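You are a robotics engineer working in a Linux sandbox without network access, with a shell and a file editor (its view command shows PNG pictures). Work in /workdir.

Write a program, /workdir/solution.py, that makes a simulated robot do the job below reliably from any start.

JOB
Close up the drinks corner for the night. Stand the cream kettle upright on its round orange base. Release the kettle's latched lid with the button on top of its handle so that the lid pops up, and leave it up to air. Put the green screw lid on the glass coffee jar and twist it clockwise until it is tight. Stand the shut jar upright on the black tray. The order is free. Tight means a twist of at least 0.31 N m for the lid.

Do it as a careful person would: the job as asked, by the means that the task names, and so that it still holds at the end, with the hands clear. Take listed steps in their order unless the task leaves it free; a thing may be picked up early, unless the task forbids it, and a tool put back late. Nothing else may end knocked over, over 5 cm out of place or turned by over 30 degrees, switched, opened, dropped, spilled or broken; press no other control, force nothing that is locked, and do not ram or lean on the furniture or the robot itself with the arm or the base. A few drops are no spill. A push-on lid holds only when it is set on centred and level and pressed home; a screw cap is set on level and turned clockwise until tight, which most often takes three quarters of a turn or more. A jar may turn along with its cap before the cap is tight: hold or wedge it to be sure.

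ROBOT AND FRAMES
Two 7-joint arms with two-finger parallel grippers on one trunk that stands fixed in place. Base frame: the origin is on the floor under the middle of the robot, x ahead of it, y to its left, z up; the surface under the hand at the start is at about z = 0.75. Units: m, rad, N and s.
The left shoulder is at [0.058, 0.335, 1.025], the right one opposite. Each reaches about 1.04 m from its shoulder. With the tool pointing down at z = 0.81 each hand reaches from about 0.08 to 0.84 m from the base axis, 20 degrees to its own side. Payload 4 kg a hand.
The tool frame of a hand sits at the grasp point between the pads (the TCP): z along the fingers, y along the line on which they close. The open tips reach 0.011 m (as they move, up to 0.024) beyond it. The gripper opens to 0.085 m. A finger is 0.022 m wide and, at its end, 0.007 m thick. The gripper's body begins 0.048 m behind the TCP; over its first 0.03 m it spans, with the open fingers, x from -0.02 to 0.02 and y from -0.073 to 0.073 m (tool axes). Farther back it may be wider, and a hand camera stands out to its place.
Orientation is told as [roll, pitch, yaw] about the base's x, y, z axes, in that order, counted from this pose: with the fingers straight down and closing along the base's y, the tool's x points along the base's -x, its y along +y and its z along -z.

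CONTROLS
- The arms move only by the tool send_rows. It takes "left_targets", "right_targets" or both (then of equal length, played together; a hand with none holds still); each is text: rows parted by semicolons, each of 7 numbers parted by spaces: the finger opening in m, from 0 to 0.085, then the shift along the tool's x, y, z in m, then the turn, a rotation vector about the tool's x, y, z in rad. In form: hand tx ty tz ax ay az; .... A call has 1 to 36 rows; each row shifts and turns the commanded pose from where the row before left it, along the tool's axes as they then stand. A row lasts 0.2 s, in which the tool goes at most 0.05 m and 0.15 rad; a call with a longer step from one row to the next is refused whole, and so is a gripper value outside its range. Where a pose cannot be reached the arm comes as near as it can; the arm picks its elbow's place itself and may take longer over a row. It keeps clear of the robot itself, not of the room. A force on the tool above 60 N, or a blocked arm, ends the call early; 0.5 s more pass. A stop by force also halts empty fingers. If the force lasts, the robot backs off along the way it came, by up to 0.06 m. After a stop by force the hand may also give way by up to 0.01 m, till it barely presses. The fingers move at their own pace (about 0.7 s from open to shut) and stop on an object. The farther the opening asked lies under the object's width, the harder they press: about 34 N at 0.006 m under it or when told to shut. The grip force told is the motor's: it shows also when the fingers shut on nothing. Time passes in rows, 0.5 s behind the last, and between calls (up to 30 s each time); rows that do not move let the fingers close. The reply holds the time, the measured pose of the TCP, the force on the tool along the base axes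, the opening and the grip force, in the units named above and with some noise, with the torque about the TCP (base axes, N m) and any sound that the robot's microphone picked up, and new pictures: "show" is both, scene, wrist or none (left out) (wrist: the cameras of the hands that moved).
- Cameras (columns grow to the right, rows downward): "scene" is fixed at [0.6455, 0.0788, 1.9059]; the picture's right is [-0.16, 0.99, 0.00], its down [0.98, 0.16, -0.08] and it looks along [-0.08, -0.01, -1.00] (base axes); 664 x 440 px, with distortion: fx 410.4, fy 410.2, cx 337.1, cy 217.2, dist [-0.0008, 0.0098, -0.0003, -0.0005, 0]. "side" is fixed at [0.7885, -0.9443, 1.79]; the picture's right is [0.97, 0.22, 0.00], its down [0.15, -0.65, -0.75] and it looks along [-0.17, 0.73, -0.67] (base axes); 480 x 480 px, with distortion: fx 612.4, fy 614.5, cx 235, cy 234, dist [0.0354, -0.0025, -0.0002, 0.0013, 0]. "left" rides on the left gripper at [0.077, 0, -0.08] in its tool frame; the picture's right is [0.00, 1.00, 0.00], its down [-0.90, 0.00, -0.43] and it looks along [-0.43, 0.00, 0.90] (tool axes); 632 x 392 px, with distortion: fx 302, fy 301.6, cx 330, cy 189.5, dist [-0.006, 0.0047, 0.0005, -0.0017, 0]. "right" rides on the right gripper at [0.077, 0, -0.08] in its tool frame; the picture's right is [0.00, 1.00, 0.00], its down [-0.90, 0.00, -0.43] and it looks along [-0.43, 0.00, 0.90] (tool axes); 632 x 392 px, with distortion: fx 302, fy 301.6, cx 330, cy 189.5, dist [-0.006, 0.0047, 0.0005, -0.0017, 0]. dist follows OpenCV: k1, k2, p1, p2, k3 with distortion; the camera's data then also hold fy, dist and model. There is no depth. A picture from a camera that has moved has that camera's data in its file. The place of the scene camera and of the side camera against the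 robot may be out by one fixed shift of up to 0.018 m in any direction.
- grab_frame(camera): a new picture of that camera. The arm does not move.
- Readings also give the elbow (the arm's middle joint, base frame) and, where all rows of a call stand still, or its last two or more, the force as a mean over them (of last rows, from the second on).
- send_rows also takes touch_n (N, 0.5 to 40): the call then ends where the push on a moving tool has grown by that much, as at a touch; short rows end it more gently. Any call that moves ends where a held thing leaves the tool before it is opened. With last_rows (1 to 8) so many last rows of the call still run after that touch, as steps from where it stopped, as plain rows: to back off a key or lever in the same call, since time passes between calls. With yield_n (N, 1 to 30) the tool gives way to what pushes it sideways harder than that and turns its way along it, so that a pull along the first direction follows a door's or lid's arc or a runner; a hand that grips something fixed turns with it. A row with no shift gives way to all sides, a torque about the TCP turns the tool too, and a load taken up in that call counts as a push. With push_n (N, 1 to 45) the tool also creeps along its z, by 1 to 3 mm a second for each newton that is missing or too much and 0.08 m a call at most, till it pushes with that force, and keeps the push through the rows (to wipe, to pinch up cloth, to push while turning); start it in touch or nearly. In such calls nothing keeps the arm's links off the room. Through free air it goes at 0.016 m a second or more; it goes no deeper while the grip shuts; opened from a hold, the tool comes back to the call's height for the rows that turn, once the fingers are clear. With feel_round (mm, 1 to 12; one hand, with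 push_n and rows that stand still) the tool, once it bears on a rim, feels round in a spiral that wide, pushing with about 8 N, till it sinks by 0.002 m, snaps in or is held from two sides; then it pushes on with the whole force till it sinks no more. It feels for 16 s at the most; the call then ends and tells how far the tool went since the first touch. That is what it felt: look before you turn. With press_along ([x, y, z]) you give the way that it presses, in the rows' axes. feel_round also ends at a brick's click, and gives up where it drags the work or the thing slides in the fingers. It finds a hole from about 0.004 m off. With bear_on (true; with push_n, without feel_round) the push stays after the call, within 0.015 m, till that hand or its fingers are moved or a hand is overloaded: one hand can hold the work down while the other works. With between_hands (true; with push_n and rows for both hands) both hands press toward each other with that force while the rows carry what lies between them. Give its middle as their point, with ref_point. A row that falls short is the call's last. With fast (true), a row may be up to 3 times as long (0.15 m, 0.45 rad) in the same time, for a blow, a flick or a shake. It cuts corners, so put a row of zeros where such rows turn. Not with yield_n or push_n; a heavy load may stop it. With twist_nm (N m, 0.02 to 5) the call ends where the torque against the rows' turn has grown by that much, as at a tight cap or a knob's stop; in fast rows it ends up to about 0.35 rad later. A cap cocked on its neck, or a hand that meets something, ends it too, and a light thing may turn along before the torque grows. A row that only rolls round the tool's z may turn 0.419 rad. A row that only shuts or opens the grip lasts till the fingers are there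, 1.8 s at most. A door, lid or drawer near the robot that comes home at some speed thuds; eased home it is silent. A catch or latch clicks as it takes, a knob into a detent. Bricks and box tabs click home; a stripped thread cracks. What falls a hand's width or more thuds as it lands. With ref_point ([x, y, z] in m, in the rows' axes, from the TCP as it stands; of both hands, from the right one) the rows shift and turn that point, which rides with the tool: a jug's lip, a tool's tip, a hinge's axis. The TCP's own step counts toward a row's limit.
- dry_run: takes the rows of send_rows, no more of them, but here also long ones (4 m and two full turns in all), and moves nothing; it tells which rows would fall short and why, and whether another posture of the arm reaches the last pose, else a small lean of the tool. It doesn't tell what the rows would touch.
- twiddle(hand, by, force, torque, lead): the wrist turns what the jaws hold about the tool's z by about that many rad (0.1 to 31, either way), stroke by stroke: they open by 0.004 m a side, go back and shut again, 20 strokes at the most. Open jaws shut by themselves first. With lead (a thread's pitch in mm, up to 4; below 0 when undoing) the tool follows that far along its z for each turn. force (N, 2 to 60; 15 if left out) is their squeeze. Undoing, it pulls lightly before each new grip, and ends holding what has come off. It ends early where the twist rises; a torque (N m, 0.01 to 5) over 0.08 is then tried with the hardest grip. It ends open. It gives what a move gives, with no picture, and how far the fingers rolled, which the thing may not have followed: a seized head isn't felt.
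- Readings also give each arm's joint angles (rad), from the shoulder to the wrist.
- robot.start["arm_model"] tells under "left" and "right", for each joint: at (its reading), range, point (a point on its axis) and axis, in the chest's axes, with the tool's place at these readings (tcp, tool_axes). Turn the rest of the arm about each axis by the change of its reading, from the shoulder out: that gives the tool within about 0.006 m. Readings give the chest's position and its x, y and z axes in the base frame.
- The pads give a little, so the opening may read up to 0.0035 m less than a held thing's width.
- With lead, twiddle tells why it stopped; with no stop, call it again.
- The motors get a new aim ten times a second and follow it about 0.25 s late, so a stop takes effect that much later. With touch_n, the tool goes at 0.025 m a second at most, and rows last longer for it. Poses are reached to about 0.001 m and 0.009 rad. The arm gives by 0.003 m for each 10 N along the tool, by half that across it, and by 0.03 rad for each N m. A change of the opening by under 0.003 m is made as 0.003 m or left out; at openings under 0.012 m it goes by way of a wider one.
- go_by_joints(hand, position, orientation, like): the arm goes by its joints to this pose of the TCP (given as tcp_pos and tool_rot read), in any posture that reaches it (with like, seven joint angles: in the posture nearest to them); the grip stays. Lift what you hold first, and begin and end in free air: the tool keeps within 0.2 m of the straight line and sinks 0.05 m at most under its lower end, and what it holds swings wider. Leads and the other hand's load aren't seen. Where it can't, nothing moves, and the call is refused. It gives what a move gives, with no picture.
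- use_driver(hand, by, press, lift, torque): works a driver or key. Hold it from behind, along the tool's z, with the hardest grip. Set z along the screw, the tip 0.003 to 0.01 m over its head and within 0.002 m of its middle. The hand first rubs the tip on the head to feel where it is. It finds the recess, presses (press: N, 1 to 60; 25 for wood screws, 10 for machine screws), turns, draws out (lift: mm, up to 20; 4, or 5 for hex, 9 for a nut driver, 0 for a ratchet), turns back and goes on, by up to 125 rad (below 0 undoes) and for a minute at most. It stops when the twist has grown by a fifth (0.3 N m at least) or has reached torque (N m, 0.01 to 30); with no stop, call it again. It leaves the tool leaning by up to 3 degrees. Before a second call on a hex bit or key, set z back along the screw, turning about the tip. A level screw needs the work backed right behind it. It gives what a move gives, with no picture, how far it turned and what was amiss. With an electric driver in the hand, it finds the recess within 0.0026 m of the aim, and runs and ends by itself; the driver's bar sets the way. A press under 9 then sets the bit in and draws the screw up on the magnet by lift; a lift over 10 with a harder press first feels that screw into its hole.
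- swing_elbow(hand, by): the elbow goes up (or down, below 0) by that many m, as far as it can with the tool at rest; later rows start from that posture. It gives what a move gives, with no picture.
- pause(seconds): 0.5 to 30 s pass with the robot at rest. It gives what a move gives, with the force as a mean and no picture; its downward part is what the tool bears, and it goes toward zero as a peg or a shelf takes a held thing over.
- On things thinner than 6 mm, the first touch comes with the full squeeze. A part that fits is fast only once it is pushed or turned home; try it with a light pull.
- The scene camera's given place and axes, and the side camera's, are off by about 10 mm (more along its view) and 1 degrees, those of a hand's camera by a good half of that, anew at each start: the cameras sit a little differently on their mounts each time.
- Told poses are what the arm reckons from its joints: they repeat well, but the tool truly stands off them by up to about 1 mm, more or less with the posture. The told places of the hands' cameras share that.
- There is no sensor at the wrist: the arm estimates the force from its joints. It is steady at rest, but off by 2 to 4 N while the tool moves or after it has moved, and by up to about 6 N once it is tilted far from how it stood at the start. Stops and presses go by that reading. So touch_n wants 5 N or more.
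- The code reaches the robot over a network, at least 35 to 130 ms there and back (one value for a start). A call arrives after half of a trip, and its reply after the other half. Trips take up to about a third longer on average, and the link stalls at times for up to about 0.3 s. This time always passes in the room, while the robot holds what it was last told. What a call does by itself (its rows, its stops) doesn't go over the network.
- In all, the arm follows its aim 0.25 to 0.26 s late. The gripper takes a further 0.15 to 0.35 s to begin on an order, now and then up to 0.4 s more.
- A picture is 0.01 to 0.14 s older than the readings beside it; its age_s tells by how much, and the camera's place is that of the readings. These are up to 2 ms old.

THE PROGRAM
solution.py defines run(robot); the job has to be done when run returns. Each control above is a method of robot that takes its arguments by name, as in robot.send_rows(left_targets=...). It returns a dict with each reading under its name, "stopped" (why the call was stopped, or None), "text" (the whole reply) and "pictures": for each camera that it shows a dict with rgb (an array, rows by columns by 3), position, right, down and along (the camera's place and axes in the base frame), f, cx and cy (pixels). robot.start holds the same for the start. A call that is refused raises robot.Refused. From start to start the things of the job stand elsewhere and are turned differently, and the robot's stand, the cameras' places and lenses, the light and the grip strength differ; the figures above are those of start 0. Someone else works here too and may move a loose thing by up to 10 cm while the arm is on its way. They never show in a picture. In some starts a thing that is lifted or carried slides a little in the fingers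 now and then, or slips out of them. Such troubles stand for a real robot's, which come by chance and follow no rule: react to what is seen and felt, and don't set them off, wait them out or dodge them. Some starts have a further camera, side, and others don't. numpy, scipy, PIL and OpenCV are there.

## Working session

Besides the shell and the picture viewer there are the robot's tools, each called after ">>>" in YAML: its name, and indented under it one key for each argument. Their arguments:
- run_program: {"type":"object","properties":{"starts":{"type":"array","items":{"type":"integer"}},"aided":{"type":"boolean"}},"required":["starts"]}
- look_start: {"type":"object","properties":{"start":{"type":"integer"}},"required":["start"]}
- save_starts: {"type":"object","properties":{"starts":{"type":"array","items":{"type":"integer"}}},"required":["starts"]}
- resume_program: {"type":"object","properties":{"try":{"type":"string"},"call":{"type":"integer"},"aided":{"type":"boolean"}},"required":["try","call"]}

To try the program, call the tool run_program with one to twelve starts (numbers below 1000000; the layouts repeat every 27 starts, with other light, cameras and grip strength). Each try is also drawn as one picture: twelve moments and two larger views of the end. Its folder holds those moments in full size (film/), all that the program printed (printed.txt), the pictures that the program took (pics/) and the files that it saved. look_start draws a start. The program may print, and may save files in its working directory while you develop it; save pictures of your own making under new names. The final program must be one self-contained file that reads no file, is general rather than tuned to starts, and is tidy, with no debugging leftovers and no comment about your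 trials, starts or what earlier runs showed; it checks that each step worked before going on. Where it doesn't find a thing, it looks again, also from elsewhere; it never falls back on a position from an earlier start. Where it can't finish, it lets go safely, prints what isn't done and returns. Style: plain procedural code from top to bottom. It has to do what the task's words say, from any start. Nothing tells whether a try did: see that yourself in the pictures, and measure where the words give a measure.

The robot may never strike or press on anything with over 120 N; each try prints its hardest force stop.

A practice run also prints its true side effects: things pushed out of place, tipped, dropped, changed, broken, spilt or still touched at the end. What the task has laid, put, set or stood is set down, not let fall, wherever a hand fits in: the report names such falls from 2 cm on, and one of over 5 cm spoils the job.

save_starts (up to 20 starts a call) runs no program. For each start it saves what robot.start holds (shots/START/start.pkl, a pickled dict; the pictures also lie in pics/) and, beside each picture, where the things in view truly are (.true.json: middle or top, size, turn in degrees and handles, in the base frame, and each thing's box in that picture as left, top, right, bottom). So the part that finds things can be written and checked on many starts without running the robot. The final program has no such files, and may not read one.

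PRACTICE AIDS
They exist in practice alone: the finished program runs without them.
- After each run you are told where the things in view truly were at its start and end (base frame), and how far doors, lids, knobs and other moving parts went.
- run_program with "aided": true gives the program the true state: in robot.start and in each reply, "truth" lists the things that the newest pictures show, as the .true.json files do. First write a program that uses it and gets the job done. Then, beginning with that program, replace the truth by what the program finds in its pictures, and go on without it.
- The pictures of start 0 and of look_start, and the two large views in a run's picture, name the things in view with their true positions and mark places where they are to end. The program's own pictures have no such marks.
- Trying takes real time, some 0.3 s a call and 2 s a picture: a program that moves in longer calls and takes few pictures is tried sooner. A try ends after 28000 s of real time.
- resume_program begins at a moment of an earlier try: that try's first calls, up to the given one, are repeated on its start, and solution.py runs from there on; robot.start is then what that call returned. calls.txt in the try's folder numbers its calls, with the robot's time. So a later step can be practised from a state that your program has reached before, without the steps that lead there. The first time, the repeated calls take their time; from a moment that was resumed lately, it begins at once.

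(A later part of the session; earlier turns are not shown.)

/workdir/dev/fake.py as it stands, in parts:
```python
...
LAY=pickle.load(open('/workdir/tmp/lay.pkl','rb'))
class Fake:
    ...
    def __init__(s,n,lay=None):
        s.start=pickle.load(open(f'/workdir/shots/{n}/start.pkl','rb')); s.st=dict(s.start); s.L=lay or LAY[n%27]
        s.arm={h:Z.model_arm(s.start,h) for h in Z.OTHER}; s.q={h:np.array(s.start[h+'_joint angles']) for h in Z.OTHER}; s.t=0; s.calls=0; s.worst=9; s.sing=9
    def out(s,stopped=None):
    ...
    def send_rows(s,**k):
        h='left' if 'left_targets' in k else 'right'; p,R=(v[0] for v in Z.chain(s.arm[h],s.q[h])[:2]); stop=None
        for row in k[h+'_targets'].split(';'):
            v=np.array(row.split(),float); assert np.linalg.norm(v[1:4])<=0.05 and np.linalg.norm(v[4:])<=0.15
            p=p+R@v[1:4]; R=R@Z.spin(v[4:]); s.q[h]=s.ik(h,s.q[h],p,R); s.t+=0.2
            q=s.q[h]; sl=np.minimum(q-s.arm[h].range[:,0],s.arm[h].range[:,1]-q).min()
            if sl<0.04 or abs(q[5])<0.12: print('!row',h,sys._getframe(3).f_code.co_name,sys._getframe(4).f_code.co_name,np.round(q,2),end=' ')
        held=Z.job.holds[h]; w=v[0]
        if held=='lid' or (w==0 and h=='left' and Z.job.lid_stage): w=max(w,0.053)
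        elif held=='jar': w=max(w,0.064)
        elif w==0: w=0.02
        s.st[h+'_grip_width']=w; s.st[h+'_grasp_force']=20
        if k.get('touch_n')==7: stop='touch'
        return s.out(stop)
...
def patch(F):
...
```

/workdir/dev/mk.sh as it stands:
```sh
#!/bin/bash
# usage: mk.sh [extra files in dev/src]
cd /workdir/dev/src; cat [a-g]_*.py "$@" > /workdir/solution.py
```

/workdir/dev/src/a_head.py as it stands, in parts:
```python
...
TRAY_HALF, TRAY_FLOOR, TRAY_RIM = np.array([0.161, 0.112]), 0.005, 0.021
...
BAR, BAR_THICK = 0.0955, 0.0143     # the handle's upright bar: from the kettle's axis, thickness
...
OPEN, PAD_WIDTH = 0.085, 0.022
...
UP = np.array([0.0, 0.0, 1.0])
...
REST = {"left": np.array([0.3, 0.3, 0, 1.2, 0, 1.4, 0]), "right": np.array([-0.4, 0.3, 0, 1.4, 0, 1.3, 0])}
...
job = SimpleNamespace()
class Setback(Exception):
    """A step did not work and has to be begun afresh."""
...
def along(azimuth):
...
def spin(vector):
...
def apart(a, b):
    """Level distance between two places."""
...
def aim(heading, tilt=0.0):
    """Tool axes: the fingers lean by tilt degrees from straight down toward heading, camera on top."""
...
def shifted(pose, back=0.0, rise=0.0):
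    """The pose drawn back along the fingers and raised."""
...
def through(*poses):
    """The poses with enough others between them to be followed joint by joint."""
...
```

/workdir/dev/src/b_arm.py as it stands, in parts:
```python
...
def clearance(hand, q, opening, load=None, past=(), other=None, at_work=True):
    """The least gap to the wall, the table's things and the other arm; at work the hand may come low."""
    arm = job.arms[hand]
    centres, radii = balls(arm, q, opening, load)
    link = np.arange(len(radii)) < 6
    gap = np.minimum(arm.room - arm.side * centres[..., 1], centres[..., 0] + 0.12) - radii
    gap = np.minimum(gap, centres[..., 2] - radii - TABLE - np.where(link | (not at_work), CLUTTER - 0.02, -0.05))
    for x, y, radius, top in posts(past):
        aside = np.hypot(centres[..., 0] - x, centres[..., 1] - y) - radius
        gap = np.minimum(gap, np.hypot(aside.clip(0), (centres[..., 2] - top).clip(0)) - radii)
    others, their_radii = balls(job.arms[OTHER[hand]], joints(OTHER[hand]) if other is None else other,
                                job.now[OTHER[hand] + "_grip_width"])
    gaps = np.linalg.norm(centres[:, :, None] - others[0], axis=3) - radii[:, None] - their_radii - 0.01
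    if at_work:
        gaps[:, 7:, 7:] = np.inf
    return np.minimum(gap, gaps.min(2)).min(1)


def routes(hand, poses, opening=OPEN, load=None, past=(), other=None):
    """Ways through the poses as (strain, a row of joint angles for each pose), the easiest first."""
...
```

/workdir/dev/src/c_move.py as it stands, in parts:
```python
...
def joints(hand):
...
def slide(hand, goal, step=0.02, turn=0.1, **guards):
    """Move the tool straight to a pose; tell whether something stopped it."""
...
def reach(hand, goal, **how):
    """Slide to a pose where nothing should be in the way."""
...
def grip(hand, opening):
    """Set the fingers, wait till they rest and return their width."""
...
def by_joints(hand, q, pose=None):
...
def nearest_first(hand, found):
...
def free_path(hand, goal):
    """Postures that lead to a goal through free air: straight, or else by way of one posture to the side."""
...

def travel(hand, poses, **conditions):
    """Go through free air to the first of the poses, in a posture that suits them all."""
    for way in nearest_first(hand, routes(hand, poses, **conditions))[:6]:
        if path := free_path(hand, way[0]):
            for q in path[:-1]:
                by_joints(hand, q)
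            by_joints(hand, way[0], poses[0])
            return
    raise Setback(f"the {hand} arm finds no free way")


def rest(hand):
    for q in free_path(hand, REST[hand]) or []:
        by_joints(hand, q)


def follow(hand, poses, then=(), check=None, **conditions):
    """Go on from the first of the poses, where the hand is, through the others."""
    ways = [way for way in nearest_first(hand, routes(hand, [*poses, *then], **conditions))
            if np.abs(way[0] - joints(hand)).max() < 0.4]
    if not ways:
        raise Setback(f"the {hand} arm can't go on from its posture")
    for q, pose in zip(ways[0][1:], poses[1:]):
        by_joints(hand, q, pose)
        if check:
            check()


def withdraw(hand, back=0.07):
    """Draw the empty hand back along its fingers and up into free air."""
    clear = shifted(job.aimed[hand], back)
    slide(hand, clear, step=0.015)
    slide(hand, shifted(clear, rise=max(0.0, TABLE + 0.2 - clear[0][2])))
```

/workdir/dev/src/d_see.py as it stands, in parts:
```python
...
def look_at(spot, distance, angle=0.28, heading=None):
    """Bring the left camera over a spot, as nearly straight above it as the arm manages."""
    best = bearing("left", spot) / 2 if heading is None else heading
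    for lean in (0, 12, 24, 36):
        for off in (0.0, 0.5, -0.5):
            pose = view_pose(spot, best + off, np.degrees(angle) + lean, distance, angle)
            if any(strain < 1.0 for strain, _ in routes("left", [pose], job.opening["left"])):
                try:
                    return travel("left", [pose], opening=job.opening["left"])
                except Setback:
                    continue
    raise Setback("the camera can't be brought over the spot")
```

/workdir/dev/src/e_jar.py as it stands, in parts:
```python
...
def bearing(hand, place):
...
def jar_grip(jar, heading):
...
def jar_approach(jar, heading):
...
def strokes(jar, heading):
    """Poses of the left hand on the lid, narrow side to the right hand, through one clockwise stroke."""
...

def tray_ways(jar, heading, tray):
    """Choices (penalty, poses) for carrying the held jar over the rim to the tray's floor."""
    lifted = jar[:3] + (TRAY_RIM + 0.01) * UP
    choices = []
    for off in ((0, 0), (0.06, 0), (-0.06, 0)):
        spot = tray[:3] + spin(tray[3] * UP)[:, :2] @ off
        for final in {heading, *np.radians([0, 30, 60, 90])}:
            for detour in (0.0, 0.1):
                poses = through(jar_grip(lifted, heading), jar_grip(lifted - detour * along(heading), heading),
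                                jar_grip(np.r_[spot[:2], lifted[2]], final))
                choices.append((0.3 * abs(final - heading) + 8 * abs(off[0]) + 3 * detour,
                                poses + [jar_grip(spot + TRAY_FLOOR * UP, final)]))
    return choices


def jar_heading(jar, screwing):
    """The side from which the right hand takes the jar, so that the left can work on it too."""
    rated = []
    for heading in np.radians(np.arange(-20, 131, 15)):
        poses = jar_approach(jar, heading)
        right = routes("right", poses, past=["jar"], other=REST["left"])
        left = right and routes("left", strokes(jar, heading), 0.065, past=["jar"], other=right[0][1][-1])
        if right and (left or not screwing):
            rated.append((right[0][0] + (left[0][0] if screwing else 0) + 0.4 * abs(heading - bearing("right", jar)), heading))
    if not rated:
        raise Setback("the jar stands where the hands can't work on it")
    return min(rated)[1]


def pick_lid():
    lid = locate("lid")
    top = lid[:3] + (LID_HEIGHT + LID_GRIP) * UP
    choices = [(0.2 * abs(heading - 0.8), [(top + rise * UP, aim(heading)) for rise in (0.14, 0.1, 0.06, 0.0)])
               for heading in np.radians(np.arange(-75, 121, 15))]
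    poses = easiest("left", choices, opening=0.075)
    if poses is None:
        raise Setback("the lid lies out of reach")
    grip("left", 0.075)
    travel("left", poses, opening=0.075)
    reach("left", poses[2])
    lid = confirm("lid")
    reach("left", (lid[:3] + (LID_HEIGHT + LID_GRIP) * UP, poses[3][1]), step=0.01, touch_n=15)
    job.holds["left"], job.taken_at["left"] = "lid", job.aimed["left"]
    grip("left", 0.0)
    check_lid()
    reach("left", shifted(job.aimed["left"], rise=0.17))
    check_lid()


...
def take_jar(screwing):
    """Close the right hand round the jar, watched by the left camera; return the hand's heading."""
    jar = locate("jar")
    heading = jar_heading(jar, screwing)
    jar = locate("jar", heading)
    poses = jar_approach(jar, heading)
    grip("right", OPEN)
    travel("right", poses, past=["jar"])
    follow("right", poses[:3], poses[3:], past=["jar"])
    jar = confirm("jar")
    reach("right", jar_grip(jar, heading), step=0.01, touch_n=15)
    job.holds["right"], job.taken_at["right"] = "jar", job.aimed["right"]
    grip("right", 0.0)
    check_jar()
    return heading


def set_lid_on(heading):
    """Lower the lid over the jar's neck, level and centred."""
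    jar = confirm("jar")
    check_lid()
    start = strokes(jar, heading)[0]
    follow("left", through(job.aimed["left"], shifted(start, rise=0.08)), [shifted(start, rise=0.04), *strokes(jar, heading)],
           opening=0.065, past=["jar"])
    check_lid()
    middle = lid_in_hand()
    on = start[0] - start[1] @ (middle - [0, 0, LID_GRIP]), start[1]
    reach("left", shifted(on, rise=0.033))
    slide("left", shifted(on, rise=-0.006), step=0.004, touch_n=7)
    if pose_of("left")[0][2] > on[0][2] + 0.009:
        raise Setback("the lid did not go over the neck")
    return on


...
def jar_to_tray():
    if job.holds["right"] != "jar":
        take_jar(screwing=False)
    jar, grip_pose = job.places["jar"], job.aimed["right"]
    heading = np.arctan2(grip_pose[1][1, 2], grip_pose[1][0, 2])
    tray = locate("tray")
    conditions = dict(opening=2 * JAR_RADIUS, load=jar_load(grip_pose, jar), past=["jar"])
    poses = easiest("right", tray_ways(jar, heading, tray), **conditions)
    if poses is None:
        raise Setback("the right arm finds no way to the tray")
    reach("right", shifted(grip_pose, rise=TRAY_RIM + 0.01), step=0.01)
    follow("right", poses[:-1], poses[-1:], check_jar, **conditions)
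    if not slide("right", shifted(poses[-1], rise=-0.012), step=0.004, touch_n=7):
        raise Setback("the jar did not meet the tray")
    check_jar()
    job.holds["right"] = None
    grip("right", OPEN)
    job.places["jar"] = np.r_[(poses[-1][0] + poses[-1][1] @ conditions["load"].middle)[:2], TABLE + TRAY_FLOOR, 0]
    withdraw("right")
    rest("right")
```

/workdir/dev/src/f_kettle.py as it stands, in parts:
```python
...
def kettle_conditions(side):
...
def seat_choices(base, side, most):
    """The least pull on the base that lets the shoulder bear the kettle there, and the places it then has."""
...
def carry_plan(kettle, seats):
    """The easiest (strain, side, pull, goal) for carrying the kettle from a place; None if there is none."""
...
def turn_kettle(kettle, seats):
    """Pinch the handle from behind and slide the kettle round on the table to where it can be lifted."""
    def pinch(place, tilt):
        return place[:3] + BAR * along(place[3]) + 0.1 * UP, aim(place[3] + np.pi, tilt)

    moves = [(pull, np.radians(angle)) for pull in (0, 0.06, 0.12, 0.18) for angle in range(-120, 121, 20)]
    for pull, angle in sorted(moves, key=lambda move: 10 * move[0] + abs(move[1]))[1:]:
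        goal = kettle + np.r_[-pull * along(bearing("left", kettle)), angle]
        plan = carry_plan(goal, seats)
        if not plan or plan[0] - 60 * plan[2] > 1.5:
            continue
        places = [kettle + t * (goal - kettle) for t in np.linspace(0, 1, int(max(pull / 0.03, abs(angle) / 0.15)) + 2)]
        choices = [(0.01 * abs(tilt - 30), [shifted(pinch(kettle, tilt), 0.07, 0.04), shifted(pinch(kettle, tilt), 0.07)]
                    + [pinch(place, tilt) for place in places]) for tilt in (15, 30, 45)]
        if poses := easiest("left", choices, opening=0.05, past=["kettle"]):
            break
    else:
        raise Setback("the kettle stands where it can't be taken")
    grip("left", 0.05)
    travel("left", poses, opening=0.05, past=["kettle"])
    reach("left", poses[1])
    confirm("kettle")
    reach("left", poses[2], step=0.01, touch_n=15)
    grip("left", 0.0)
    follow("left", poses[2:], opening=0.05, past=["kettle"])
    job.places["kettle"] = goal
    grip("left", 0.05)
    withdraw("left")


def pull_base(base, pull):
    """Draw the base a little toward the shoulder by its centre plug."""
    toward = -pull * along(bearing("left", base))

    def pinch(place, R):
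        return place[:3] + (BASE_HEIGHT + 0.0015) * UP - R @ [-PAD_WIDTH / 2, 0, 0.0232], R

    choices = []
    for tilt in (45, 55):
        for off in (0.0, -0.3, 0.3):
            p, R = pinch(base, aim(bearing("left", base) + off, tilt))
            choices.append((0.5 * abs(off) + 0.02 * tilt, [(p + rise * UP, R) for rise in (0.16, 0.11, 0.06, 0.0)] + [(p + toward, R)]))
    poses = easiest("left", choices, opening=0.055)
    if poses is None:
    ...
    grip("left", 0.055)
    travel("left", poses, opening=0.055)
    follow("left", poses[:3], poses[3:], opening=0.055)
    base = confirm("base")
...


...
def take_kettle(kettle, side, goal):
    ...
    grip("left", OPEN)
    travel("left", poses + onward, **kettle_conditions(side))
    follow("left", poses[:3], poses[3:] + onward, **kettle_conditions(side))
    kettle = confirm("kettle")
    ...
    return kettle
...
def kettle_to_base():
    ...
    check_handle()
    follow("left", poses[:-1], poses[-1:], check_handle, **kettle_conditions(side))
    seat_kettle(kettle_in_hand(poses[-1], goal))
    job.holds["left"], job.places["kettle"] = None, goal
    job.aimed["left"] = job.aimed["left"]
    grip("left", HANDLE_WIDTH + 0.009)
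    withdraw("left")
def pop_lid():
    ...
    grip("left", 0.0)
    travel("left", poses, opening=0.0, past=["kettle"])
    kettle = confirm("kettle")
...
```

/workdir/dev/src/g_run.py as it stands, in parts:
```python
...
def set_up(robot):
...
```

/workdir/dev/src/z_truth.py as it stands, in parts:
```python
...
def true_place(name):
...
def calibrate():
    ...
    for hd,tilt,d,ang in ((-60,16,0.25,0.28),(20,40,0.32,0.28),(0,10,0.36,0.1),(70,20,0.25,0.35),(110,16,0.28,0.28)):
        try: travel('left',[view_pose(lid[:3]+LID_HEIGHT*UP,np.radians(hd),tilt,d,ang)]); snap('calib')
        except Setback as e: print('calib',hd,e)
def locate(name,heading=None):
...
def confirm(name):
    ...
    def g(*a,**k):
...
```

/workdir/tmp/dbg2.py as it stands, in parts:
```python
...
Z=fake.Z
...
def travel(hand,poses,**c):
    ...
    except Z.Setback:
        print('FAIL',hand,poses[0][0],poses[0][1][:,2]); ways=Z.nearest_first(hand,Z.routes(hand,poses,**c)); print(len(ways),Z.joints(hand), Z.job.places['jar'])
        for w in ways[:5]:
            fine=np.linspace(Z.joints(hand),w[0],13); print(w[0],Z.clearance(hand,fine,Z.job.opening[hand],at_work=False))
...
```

```bash
cd /workdir && python - <<'E'
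p='dev/fake.py'; s=open(p).read()
s=s.replace("            p=p+R@v[1:4]; R=","            if h=='left' and v[0]==0 and Z.job.holds['right']=='jar' and p[2]<0.875: s.turn+=v[6]\n            if 'twist_nm' in k and s.turn>4.8: stop='twist'; break\n            p=p+R@v[1:4]; R=")
s=s.replace("s.t=0; s.calls=0","s.turn=0; s.t=0; s.calls=0")
a=s.index("    n=[0]"); b=s.index("    m=[0]")
s=s[:a]+"    Z.twist_on_jar=lambda: max(0,F.turn-4.6)*1.15\n"+s[b:]
open(p,'w').write(s)
E
sed -i 's/for w in ways\[:5\]/for w in ways[:3]/; s/print(len(ways),Z.joints(hand)/print(len(ways),Z.joints(hand),Z.pose_of("left")[0],Z.joints("left")/' tmp/dbg2.py; python tmp/dbg2.py 3,5,10 2>&1 | cut -c1-220 | head -30
```

```text
[pick_lid 63s] FAIL right [0.278 0.055 0.897] [ 0.953 -0.083 -0.292]
6 [-0.4  0.3 -0.   1.4  0.   1.3 -0. ] [0.298 0.053 1.025] [-0.098  0.327 -1.374  1.841  0.534  1.205 -1.354] [0.358 0.048 0.75  0.   ]
[ 1.639  0.906 -0.165  1.954 -1.858 -1.477  0.246] [ 0.116  0.173  0.182  0.181  0.134  0.068  0.025 -0.064 -0.073 -0.04  -0.003 -0.015  0.046]
[ 1.755  0.894  0.001  1.959 -1.913 -1.361  0.285] [ 0.116  0.173  0.181  0.178  0.127  0.062  0.024 -0.065 -0.074 -0.032 -0.002 -0.015  0.046]
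[ 1.529  0.933 -0.327  1.95  -1.807 -1.594  0.214] [ 0.116  0.173  0.182  0.182  0.138  0.072  0.026 -0.062 -0.071 -0.046 -0.006 -0.015  0.046]
the right arm finds no free way
[pick_lid 64s] FAIL right [0.267 0.149 0.897] [ 0.942  0.166 -0.292]
0 [-0.4  0.3  0.   1.4 -0.   1.3  0. ] [0.287 0.152 1.025] [ 1.887  0.986  2.343  2.063 -0.734  1.648  0.358] [0.347 0.163 0.75  0.   ]
the right arm finds no free way
[pick_lid 60s] FAIL right [ 0.312 -0.025  0.897] [ 0.899 -0.327 -0.292]
12 [-0.4  0.3  0.   1.4  0.   1.3  0. ] [ 0.331 -0.032  1.025] [ 0.479  0.34  -0.716  1.626  0.394  1.146 -0.947] [ 0.388 -0.053  0.75   0.   ]
[ 1.516  0.899 -0.166  1.993 -1.987 -1.495  0.187] [ 0.116  0.173  0.181  0.18   0.129  0.052 -0.023 -0.04  -0.087 -0.041 -0.005 -0.005  0.046]
[ 1.634  0.886  0.001  1.997 -2.04  -1.384  0.241] [ 0.116  0.173  0.181  0.177  0.127  0.051 -0.023 -0.045 -0.08  -0.026  0.019 -0.004  0.046]
[ 1.752  0.889  0.169  2.002 -2.099 -1.277  0.302] [ 0.116  0.173  0.182  0.173  0.124  0.05  -0.024 -0.051 -0.072 -0.011  0.019 -0.003  0.046]
the right arm finds no free way
```

```bash
cd /workdir && python - <<'E'
p='dev/src/b_arm.py'; s=open(p).read()
s=s.replace('''    gaps = np.linalg.norm(centres[:, :, None] - others[0], axis=3) - radii[:, None] - their_radii - 0.01
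    if at_work:
        gaps[:, 7:, 7:] = np.inf
    return np.minimum(gap, gaps.min(2)).min(1)
''','''    for theirs in others:
        gaps = np.linalg.norm(centres[:, :, None] - theirs, axis=3) - radii[:, None] - their_radii - 0.01
        if at_work:
            gaps[:, 7:, 7:] = np.inf
        gap = np.minimum(gap, gaps.min(2))
    return gap.min(1)
''')
open(p,'w').write(s)
p='dev/src/e_jar.py'; s=open(p).read()
a=s.index('def jar_heading'); b=s.index('def pick_lid')
s=s[:a]+'''def jar_heading(jar, screwing):
    """The side from which the right hand takes the jar, and the left arm's postures that it must leave room for."""
    rated = []
    for heading in np.radians(np.arange(-20, 131, 15)):
        left = routes("left", strokes(jar, heading), 0.065, past=["jar"], other=REST["right"])
        for strain, way in left[:9:4] if screwing else [(0, [REST["left"]])]:
            if right := routes("right", jar_approach(jar, heading), past=["jar"], other=way[::3]):
                rated.append((strain + right[0][0] + 0.4 * abs(heading - bearing("right", jar)), heading, way[::3]))
    if not rated:
        raise Setback("the jar stands where the hands can't work on it")
    return min(rated, key=lambda choice: choice[0])[1:]


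'''+s[b:]
s=s.replace('''    heading = jar_heading(jar, screwing)
    jar = locate("jar", heading)
    poses = jar_approach(jar, heading)
    grip("right", OPEN)
    travel("right", poses, past=["jar"])
    follow("right", poses[:3], poses[3:], past=["jar"])
    jar = confirm("jar")
''','''    heading, left = jar_heading(jar, screwing)
    poses = jar_approach(jar, heading)
    rest("left")
    grip("right", OPEN)
    travel("right", poses, past=["jar"], other=left)
    follow("right", poses[:3], poses[3:], past=["jar"], other=left)
    if apart(locate("jar", heading), jar) > 0.015:
        raise Setback("the jar has been moved")
    jar = job.places["jar"]
''')
s=s.replace('''    follow("left", through(job.aimed["left"], shifted(start, rise=0.08)), [shifted(start, rise=0.04), *strokes(jar, heading)],
           opening=0.065, past=["jar"])
''','''    travel("left", [shifted(start, rise=0.08), shifted(start, rise=0.04), *strokes(jar, heading)], opening=0.065, past=["jar"])
''')
open(p,'w').write(s)
E
dev/mk.sh z_truth.py; timeout 550 python dev/fake.py 2>&1 | cut -c1-300
```

```text
0 ok 213s 114 calls cpu 3   side 1  tq [34.3] phi -103 pulled 0.000 False 
1 ok 216s 114 calls cpu 2   side 1  tq [32.] phi -104 pulled 0.000 False 
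2 FAIL the base lies out of reach @ ['kettle_to_base', 'g', 'pull_base'] 146s 74 calls cpu 2  !row right slide withdraw [ 1.01  1.21 -0.11  2.5  -1.03 -1.65 -0.44] !row right slide withdraw [ 1.01  1.15 -0.12  2.52 -1.03 -1.63 -0.4 ] !row right slide withdraw [ 1.    1.08 -0.12  2.55 -1.04 -1.61 -0.
3 FAIL the right arm finds no way to the tray @ ['g', 'jar_to_tray'] 128s 59 calls cpu 2  
4 FAIL the kettle stands where it can't be taken @ ['kettle_to_base', 'g', 'turn_kettle'] 155s 74 calls cpu 5  
5 FAIL the right arm finds no way to the tray @ ['g', 'jar_to_tray'] 143s 65 calls cpu 2  
6 FAIL the right arm finds no way to the tray @ ['g', 'jar_to_tray'] 138s 67 calls cpu 2  
7 FAIL the right arm finds no way to the tray @ ['g', 'jar_to_tray'] 137s 65 calls cpu 2  
8 FAIL the kettle stands where it can't be taken @ ['kettle_to_base', 'g', 'turn_kettle'] 160s 80 calls cpu 4  
9 ok 211s 115 calls cpu 2   side -1  tq [33.] phi 119 pulled 0.000 False 
10 FAIL the left arm can't go on from its posture @ ['kettle_to_base', 'follow'] 159s 81 calls cpu 2   side 1  
11 ok 245s 133 calls cpu 3 calib 20 the left arm finds no free way  [turn_kettle 178s]  side -1  tq [31.8] phi 159 pulled 0.000 False 
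12 FAIL the right arm can't go on from its posture @ ['g', 'jar_to_tray', 'follow'] 118s 54 calls cpu 2  
13 ok 207s 108 calls cpu 2 calib 20 the left arm finds no free way   side -1  tq [31.7] phi 159 pulled 0.000 False 
14 ok 202s 112 calls cpu 2   side 1  tq [33.9] phi -82 pulled 0.000 False 
15 ok 202s 111 calls cpu 2   side 1  tq [33.5] phi -85 pulled 0.000 False 
16 ok 225s 119 calls cpu 2   side -1  tq [33.9] phi 128 pulled 0.000 False 
17 ok 253s 139 calls cpu 3  [turn_kettle 193s]  side -1  tq [31.6] phi 131 pulled 0.000 False 
18 ok 253s 139 calls cpu 3  [turn_kettle 190s]  side 1  tq [33.1] phi -85 pulled 0.000 False 
19 ok 213s 114 calls cpu 2   side 1  tq [33.5] phi -85 pulled 0.000 False 
20 ok 225s 123 calls cpu 2  [turn_kettle 171s]  side -1  tq [32.4] phi 147 pulled 0.000 False 
21 ok 233s 126 calls cpu 2   side -1  tq [34.] phi 150 pulled 0.000 False 
22 ok 221s 120 calls cpu 2   side 1  tq [32.] phi -114 pulled 0.000 False 
23 ok 232s 130 calls cpu 2  [turn_kettle 171s]  side -1  tq [31.3] phi 155 pulled 0.000 False 
24 FAIL the kettle stands where it can't be taken @ ['kettle_to_base', 'g', 'turn_kettle'] 156s 76 calls cpu 3  
25 FAIL the right arm can't go on from its posture @ ['g', 'jar_to_tray', 'follow'] 113s 56 calls cpu 1  
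26 ok 224s 124 calls cpu 3  [turn_kettle 162s]  side -1  tq [33.2] phi 102 pulled 0.000 False 
```

```bash
cd /workdir && python - <<'E'
p='dev/src/e_jar.py'; s=open(p).read()
a=s.index('def tray_ways'); b=s.index('def pick_lid')
s=s[:a]+'''def tray_ways(jar, heading, tray):
    """Choices (penalty, poses) for carrying the held jar over the rim to the tray's floor and letting go."""
    lifted = jar[:3] + (TRAY_RIM + 0.01) * UP
    choices = []
    for off in (0, 0.06, -0.06):
        spot = tray[:3] + off * along(tray[3])
        for final in (heading, *np.radians([60, 85, 110])):
            down = jar_grip(spot + TRAY_FLOOR * UP, final)
            for detour in (0.0, 0.1):
                poses = through(jar_grip(lifted, heading), jar_grip(lifted - detour * along(heading), heading),
                                jar_grip(np.r_[spot[:2], lifted[2]], final))
                choices.append((0.3 * abs(final - heading) + 8 * abs(off) + 3 * detour, poses + [down, shifted(down, 0.06)]))
    return choices


def jar_plan(jar, screwing):
    """The side from which the right hand takes the jar, its way on to the tray and the room the left arm needs."""
    rated = []
    for heading in np.radians(np.arange(-20, 131, 15)):
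        left = routes("left", strokes(jar, heading), 0.065, past=["jar"], other=REST["right"])
        for strain, way in left[:9:4] if screwing else [(0, [REST["left"]])]:
            if right := routes("right", jar_approach(jar, heading), past=["jar"], other=way[::3]):
                rated.append((strain + right[0][0] + 0.2 * abs(heading - bearing("right", jar)), heading, way[::3]))
    rated.sort(key=lambda choice: choice[0])
    for _, heading, left in rated:
        for _, onward in sorted(tray_ways(jar, heading, job.places["tray"]), key=lambda choice: choice[0]):
            if routes("right", jar_approach(jar, heading) + onward, past=["jar"], other=REST["left"]):
                return heading, onward, left
    if not rated or not screwing:
        raise Setback("the jar stands where the hands can't work on it")
    return rated[0][1], [], rated[0][2]


'''+s[b:]
s=s.replace("heading, left = jar_heading(jar, screwing)","heading, onward, left = jar_plan(jar, screwing)")
s=s.replace('''travel("right", poses, past=["jar"], other=left)''','''travel("right", poses + onward, past=["jar"], other=[*left, ...])''')
open(p,'w').write(s)
E
cat > tmp/dbg4.py <<'E'
import sys; sys.path.insert(0,'/workdir/dev'); sys.path.insert(0,'/workdir')
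import fake, numpy as np
for n in range(27):
    L=fake.LAY[n]; print(n,'K',L['kettle'][:2],round(np.degrees(L['kettle'][2])),'B',L['base'],'J',L['jar'],'T',L['tray'][:2],round(np.degrees(L['tray'][2])))
E
python tmp/dbg4.py
```

```text
0 K [0.74 0.14] -90 B [0.933 0.252] J [0.383 0.208] T [ 0.479 -0.115] 96
1 K [0.69 0.14] -90 B [0.887 0.247] J [0.415 0.286] T [ 0.423 -0.069] 63
2 K [0.77  0.225] 158 B [0.967 0.241] J [0.521 0.105] T [ 0.53  -0.129] -93
3 K [0.613 0.089] 0 B [0.873 0.234] J [0.358 0.048] T [ 0.479 -0.198] -8
4 K [0.624 0.14 ] 28 B [0.912 0.405] J [0.337 0.051] T [ 0.502 -0.185] -79
5 K [0.617 0.128] 25 B [0.912 0.405] J [0.347 0.163] T [ 0.444 -0.178] -57
6 K [0.72  0.177] -175 B [0.862 0.405] J [0.347 0.238] T [ 0.504 -0.191] -73
7 K [0.648 0.163] 173 B [0.862 0.405] J [0.341 0.309] T [ 0.343 -0.15 ] -89
8 K [0.631 0.151] -26 B [0.912 0.405] J [0.514 0.292] T [ 0.477 -0.117] -9
9 K [0.675 0.125] 81 B [0.934 0.216] J [0.4   0.107] T [ 0.443 -0.202] -175
10 K [0.676 0.181] -69 B [0.926 0.226] J [ 0.388 -0.053] T [ 0.63  -0.095] -3
11 K [0.598 0.15 ] 179 B [0.862 0.455] J [0.288 0.083] T [ 0.497 -0.187] -178
12 K [0.722 0.132] -86 B [0.923 0.268] J [0.682 0.266] T [ 0.438 -0.13 ] -92
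13 K [0.663 0.224] 170 B [0.862 0.455] J [0.302 0.086] T [ 0.456 -0.11 ] 1
14 K [0.69 0.19] -90 B [0.912 0.455] J [0.553 0.273] T [ 0.611 -0.116] 94
15 K [0.69 0.14] -90 B [0.912 0.405] J [0.565 0.063] T [ 0.472 -0.237] 9
16 K [0.667 0.147] 101 B [0.919 0.24 ] J [0.333 0.231] T [ 0.555 -0.128] 176
17 K [0.596 0.152] 80 B [0.844 0.181] J [0.292 0.178] T [ 0.356 -0.292] 96
18 K [0.676 0.187] -162 B [0.912 0.405] J [0.379 0.244] T [ 0.426 -0.125] -174
19 K [0.681 0.168] -97 B [0.912 0.405] J [0.547 0.108] T [ 0.512 -0.196] 98
20 K [0.881 0.198] -177 B [0.912 0.405] J [0.336 0.034] T [ 0.454 -0.204] 24
21 K [0.655 0.158] 67 B [0.912 0.455] J [0.361 0.202] T [ 0.432 -0.257] 102
22 K [0.616 0.183] -89 B [0.81  0.229] J [0.389 0.12 ] T [ 0.52  -0.202] 5
23 K [0.715 0.177] 176 B [0.862 0.405] J [0.557 0.065] T [ 0.347 -0.145] -83
24 K [0.65  0.156] -86 B [0.975 0.221] J [0.434 0.097] T [ 0.483 -0.165] -71
25 K [0.74 0.19] -90 B [0.907 0.256] J [0.621 0.183] T [ 0.52  -0.095] 80
26 K [0.651 0.129] 85 B [0.918 0.216] J [ 0.336 -0.01 ] T [ 0.471 -0.23 ] 91
```

```bash
cd /workdir && python - <<'E'
p='dev/src/c_move.py'; s=open(p).read()
a=s.index('def travel'); b=s.index('def rest(')
s=s[:a]+'''def travel(hand, pose, found):
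    """Go through free air to the pose at which the routes found begin; return the route that was taken up."""
    for way in nearest_first(hand, found)[:6]:
        if path := free_path(hand, way[0]):
            for q in path[:-1]:
                by_joints(hand, q)
            by_joints(hand, way[0], pose)
            return way
    raise Setback(f"the {hand} arm finds no free way")


def approach(hand, poses, first=1, **conditions):
    """Go through the first few of the poses, in postures from which the arm can go on through the rest."""
    way = travel(hand, poses[0], routes(hand, poses, **conditions))
    for q, pose in zip(way[1:first], poses[1:first]):
        by_joints(hand, q, pose)


'''+s[b:]
a=s.index('def follow'); b=s.index('def withdraw')
s=s[:a]+'''def carry(hand, poses, then, check, **conditions):
    """Take a held thing from the first of the poses, where it is, through the others, checking the hold."""
    poses = poses[:1] * 3 + poses
    ways = [way for _, way in routes(hand, poses + then, **conditions) if np.abs(way[0] - joints(hand)).max() < 0.3]
    if not ways:
        raise Setback(f"the {hand} arm can't go on from its posture")
    for q, pose in zip(ways[0], poses):
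        if pose is not poses[0] or np.abs(q - joints(hand)).max() > 0.2:
            by_joints(hand, q, pose)
            check()


'''+s[b:]
open(p,'w').write(s)

p='dev/src/d_see.py'; s=open(p).read()
s=s.replace('''            if any(strain < 1.0 for strain, _ in routes("left", [pose], job.opening["left"])):
                try:
                    return travel("left", [pose], opening=job.opening["left"])
''','''            if found := [route for route in routes("left", [pose], job.opening["left"]) if route[0] < 1.0]:
                try:
                    return travel("left", pose, found)
''')
open(p,'w').write(s)

p='dev/src/e_jar.py'; s=open(p).read()
a=s.index('def jar_plan'); b=s.index('def pick_lid')
s=s[:a]+'''def jar_plan(jar, screwing):
    """The side from which the right hand takes the jar, and routes there that leave the left hand room
    on the lid and, if possible, lead on to the tray."""
    rated = []
    for heading in np.radians(np.arange(-20, 131, 15)):
        left = routes("left", strokes(jar, heading), 0.065, past=["jar"], other=REST["right"])
        for strain, way in left[:9:4] if screwing else [(0, [REST["left"]])]:
            if right := routes("right", jar_approach(jar, heading), past=["jar"], other=way[::3]):
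                rated.append((strain + right[0][0] + 0.2 * abs(heading - bearing("right", jar)), heading, way[::3], right))
    rated.sort(key=lambda choice: choice[0])
    for _, heading, left, right in rated:
        for _, onward in sorted(tray_ways(jar, heading, job.places["tray"]), key=lambda choice: choice[0]):
            whole = routes("right", jar_approach(jar, heading) + onward, past=["jar"], other=REST["left"])
            if found := [route for route in whole if clearance("right", route[1][3], OPEN, None, ["jar"], left) > 0]:
                return heading, found
    if not rated or not screwing:
        raise Setback("the jar stands where the hands can't work on it")
    return rated[0][1], rated[0][3]


'''+s[b:]
s=s.replace("heading, onward, left = jar_plan(jar, screwing)","heading, found = jar_plan(jar, screwing)")
s=s.replace('''    travel("right", poses + onward, past=["jar"], other=[*left, ...])
    follow("right", poses[:3], poses[3:], past=["jar"], other=left)
''','''    way = travel("right", poses[0], found)
    for q, pose in zip(way[1:3], poses[1:3]):
        by_joints("right", q, pose)
''')
s=s.replace('''    travel("left", poses, opening=0.075)
    reach("left", poses[2])
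''','''    approach("left", poses, opening=0.075)
    reach("left", poses[2])
''')
s=s.replace('travel("left", [shifted(start, rise=0.08)','approach("left", [shifted(start, rise=0.08)')
s=s.replace('''    follow("right", poses[:-1], poses[-1:], check_jar, **conditions)
    if not slide("right", shifted(poses[-1], rise=-0.012)''','''    carry("right", poses[:-2], poses[-2:], check_jar, **conditions)
    if not slide("right", shifted(poses[-2], rise=-0.012)''')
s=s.replace("(poses[-1][0] + poses[-1][1] @","(poses[-2][0] + poses[-2][1] @").replace('    withdraw("right")','    withdraw("right", 0.06)')
open(p,'w').write(s)

p='dev/src/f_kettle.py'; s=open(p).read()
s=s.replace('''    travel("left", poses, opening=0.05, past=["kettle"])''','''    approach("left", poses, opening=0.05, past=["kettle"])''')
s=s.replace('''    follow("left", poses[2:], opening=0.05, past=["kettle"])''','''    for pose in poses[3:]:
        reach("left", pose, step=0.008, turn=0.04)''')
s=s.replace('''    travel("left", poses, opening=0.055)
    follow("left", poses[:3], poses[3:], opening=0.055)''','''    approach("left", poses, 3, opening=0.055)''')
s=s.replace('''    travel("left", poses + onward, **kettle_conditions(side))
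    follow("left", poses[:3], poses[3:] + onward, **kettle_conditions(side))''','''    approach("left", poses + onward, 3, **kettle_conditions(side))''')
s=s.replace('follow("left", poses[:-1], poses[-1:], check_handle','carry("left", poses[:-1], poses[-1:], check_handle')
s=s.replace('travel("left", poses, opening=0.0,','approach("left", poses, opening=0.0,')
s=s.replace('''    job.aimed["left"] = job.aimed["left"]\n''','')
open(p,'w').write(s)
p='dev/src/z_truth.py'; s=open(p).read()
s=s.replace("try: travel('left',","try: approach('left',")
open(p,'w').write(s)
E
grep -n "follow(" dev/src/*.py; dev/mk.sh z_truth.py; timeout 550 python dev/fake.py 2>&1 | cut -c1-230
```

```text
0 ok 222s 116 calls cpu 2   side 1  tq [34.3] phi -103 pulled 0.000 False 
1 ok 217s 115 calls cpu 2   side 1  tq [32.] phi -104 pulled 0.000 False 
2 FAIL the base lies out of reach @ ['kettle_to_base', 'g', 'pull_base'] 146s 72 calls cpu 2  
3 FAIL the kettle stands where it can't be taken @ ['kettle_to_base', 'g', 'turn_kettle'] 156s 74 calls cpu 5  
4 FAIL the kettle stands where it can't be taken @ ['kettle_to_base', 'g', 'turn_kettle'] 154s 74 calls cpu 4  
5 FAIL the kettle stands where it can't be taken @ ['kettle_to_base', 'g', 'turn_kettle'] 167s 79 calls cpu 5  
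6 ok 252s 139 calls cpu 3  [turn_kettle 191s]  side -1  tq [31.3] phi 155 pulled 0.000 False 
7 ok 237s 126 calls cpu 2   side -1  tq [31.3] phi 155 pulled 0.000 False 
8 FAIL the kettle stands where it can't be taken @ ['kettle_to_base', 'g', 'turn_kettle'] 160s 81 calls cpu 3  
9 ok 212s 116 calls cpu 2   side -1  tq [33.] phi 119 pulled 0.000 False 
10 ok 197s 107 calls cpu 2   side 1  tq [34.] phi -97 pulled 0.000 False 
11 ok 238s 130 calls cpu 2 calib 20 the left arm finds no free way  [turn_kettle 172s]  side -1  tq [31.8] phi 159 pulled 0.000 False 
12 ok 206s 110 calls cpu 2   side 1  tq [34.1] phi -94 pulled 0.000 False 
13 ok 215s 110 calls cpu 2 calib 20 the left arm finds no free way   side -1  tq [31.7] phi 159 pulled 0.000 False 
14 ok 206s 114 calls cpu 2   side 1  tq [33.9] phi -82 pulled 0.000 False 
15 ok 212s 116 calls cpu 2   side 1  tq [33.5] phi -85 pulled 0.000 False 
16 ok 242s 126 calls cpu 2   side -1  tq [33.9] phi 128 pulled 0.000 False 
17 ok 255s 141 calls cpu 2  [turn_kettle 193s]  side -1  tq [31.6] phi 131 pulled 0.000 False 
18 ok 254s 139 calls cpu 2  [turn_kettle 190s]  side 1  tq [33.1] phi -85 pulled 0.000 False 
19 ok 212s 113 calls cpu 2   side 1  tq [33.5] phi -85 pulled 0.000 False 
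20 ok 217s 125 calls cpu 3  [turn_kettle 162s]  side -1  tq [32.4] phi 147 pulled 0.000 False 
21 ok 236s 129 calls cpu 2   side -1  tq [34.] phi 150 pulled 0.000 False 
22 ok 222s 122 calls cpu 2   side 1  tq [32.] phi -114 pulled 0.000 False 
23 ok 224s 129 calls cpu 3  [turn_kettle 163s]  side -1  tq [31.3] phi 155 pulled 0.000 False 
24 FAIL the kettle stands where it can't be taken @ ['kettle_to_base', 'g', 'turn_kettle'] 153s 73 calls cpu 3  
25 ok 190s 108 calls cpu 2   side 1  tq [32.8] phi -95 pulled 0.000 False 
26 ok 225s 124 calls cpu 3  [turn_kettle 160s]  side -1  tq [32.9] phi 110 pulled 0.000 False 
```

```bash
cd /workdir && python - <<'E'
p='dev/src/f_kettle.py'; s=open(p).read()
s=s.replace('''    def pinch(place, tilt):
        return place[:3] + BAR * along(place[3]) + 0.1 * UP, aim(place[3] + np.pi, tilt)
''','''    def pinch(place, tilt, roll):
        return place[:3] + BAR * along(place[3]) + (0.122 - 0.0005 * tilt) * UP, aim(place[3] + np.pi, tilt) @ spin(roll * UP)
''')
s=s.replace('''        choices = [(0.01 * abs(tilt - 30), [shifted(pinch(kettle, tilt), 0.07, 0.04), shifted(pinch(kettle, tilt), 0.07)]
                    + [pinch(place, tilt) for place in places]) for tilt in (15, 30, 45)]
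''','''        choices = [(0.01 * abs(tilt - 30), [shifted(pinch(kettle, tilt, roll), 0.07, rise) for rise in (0.04, 0)]
                    + [pinch(place, tilt, roll) for place in places])
                   for tilt, roll in ((45, 0), (25, 0), (0, 0), (0, np.pi), (-20, np.pi))]
''')
open(p,'w').write(s)
E
dev/mk.sh z_truth.py; timeout 550 python dev/fake.py 3,4,5,8,24 2>&1 | cut -c1-230
cat > tmp/dbg5.py <<'E'
import sys; sys.path.insert(0,'/workdir/dev'); sys.path.insert(0,'/workdir')
import fake, numpy as np
Z=fake.Z
np.set_printoptions(precision=3,suppress=True,linewidth=200)
for n in (2,24):
  F=fake.Fake(n); fake.patch(F); Z.set_up(F); Z.rest('right')
  for k in ('kettle','base'): Z.job.places[k]=Z.true_place(k)
  base=Z.job.places['base']; kettle=Z.job.places['kettle']
  seats={s:Z.seat_choices(base,s,0.04) for s in (1,-1)}; print(n,{s:(v[0],[round(np.degrees(g[3])) for g in v[1]]) for s,v in seats.items()})
  for a in range(-180,180,30):
    p=Z.carry_plan(np.r_[kettle[:3],np.radians(a)],seats); print(a,p and np.round(p[:3],2),end=' ')
  print()
  for tilt in (45,55,65):
    R=Z.aim(Z.bearing('left',base),tilt); p=base[:3]+(Z.BASE_HEIGHT+0.0015)*Z.UP-R@[-0.011,0,0.0232]
    print(tilt,[len(Z.routes('left',[(p+r*Z.UP,R)],0.055)) for r in (0.16,0.11,0.06,0)],[len(Z.routes('left',[(p+r*Z.UP,R)],0.055,past=['kettle'])) for r in (0.16,0.11,0.06,0)])
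E
python tmp/dbg5.py
```

```text
3 ok 229s 130 calls cpu 4  [turn_kettle 169s]  side 1  tq [32.2] phi -97 pulled 0.000 False 
4 ok 232s 135 calls cpu 3  [turn_kettle 171s]  side 1  tq [32.7] phi -85 pulled 0.000 False 
5 ok 254s 140 calls cpu 4  [turn_kettle 182s]  side -1  tq [34.1] phi 147 pulled 0.000 False 
8 ok 228s 135 calls cpu 3  [turn_kettle 171s]  side 1  tq [32.6] phi -85 pulled 0.000 False 
24 ok 254s 148 calls cpu 3  [turn_kettle 176s] [pull_base 195s]  side -1  tq [33.4] phi 119 pulled 0.035 False 
2 {1: (np.float64(0.04), [-96, -104, -112, -88]), -1: (np.float64(0.02), [120, 128, 112])}
-180 None -150 None -120 [2.78 1.   0.04] -90 [2.75 1.   0.04] -60 [2.94 1.   0.04] -30 None 0 None 30 None 60 None 90 [ 1.84 -1.    0.02] 120 [ 1.74 -1.    0.02] 150 [ 1.75 -1.    0.02] 
45 [41, 43, 43, 0] [41, 43, 43, 43]
55 [39, 30, 0, 0] [39, 30, 30, 30]
65 [32, 0, 0, 0] [32, 37, 35, 35]
24 {1: (None, []), -1: (np.float64(0.03), [119, 127, 111])}
-180 None -150 None -120 None -90 None -60 None -30 None 0 None 30 None 60 None 90 None 120 [ 2.36 -1.    0.03] 150 [ 2.25 -1.    0.03] 
45 [39, 41, 43, 43] [39, 41, 43, 43]
55 [43, 36, 32, 29] [43, 36, 32, 29]
65 [30, 39, 37, 0] [30, 39, 37, 36]
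```

```bash
cd /workdir && python - <<'E'
p='dev/src/f_kettle.py'; s=open(p).read()
s=s.replace('''    for tilt in (45, 55):
        for off in (0.0, -0.3, 0.3):''','''    for tilt in (38, 45, 55):
        for off in (0.0, -0.25, 0.25, -0.5, 0.5):''').replace("0.5 * abs(off) + 0.02 * tilt","0.5 * abs(off) + 0.02 * abs(tilt - 45)")
open(p,'w').write(s)
E
dev/mk.sh z_truth.py; timeout 550 python dev/fake.py 2,24 2>&1 | cut -c1-230
```

```text
2 ok 221s 121 calls cpu 3  [pull_base 161s]  side -1  tq [33.4] phi 120 pulled 0.025 False 
24 ok 254s 148 calls cpu 4  [turn_kettle 176s] [pull_base 195s]  side -1  tq [33.4] phi 119 pulled 0.035 False 
```

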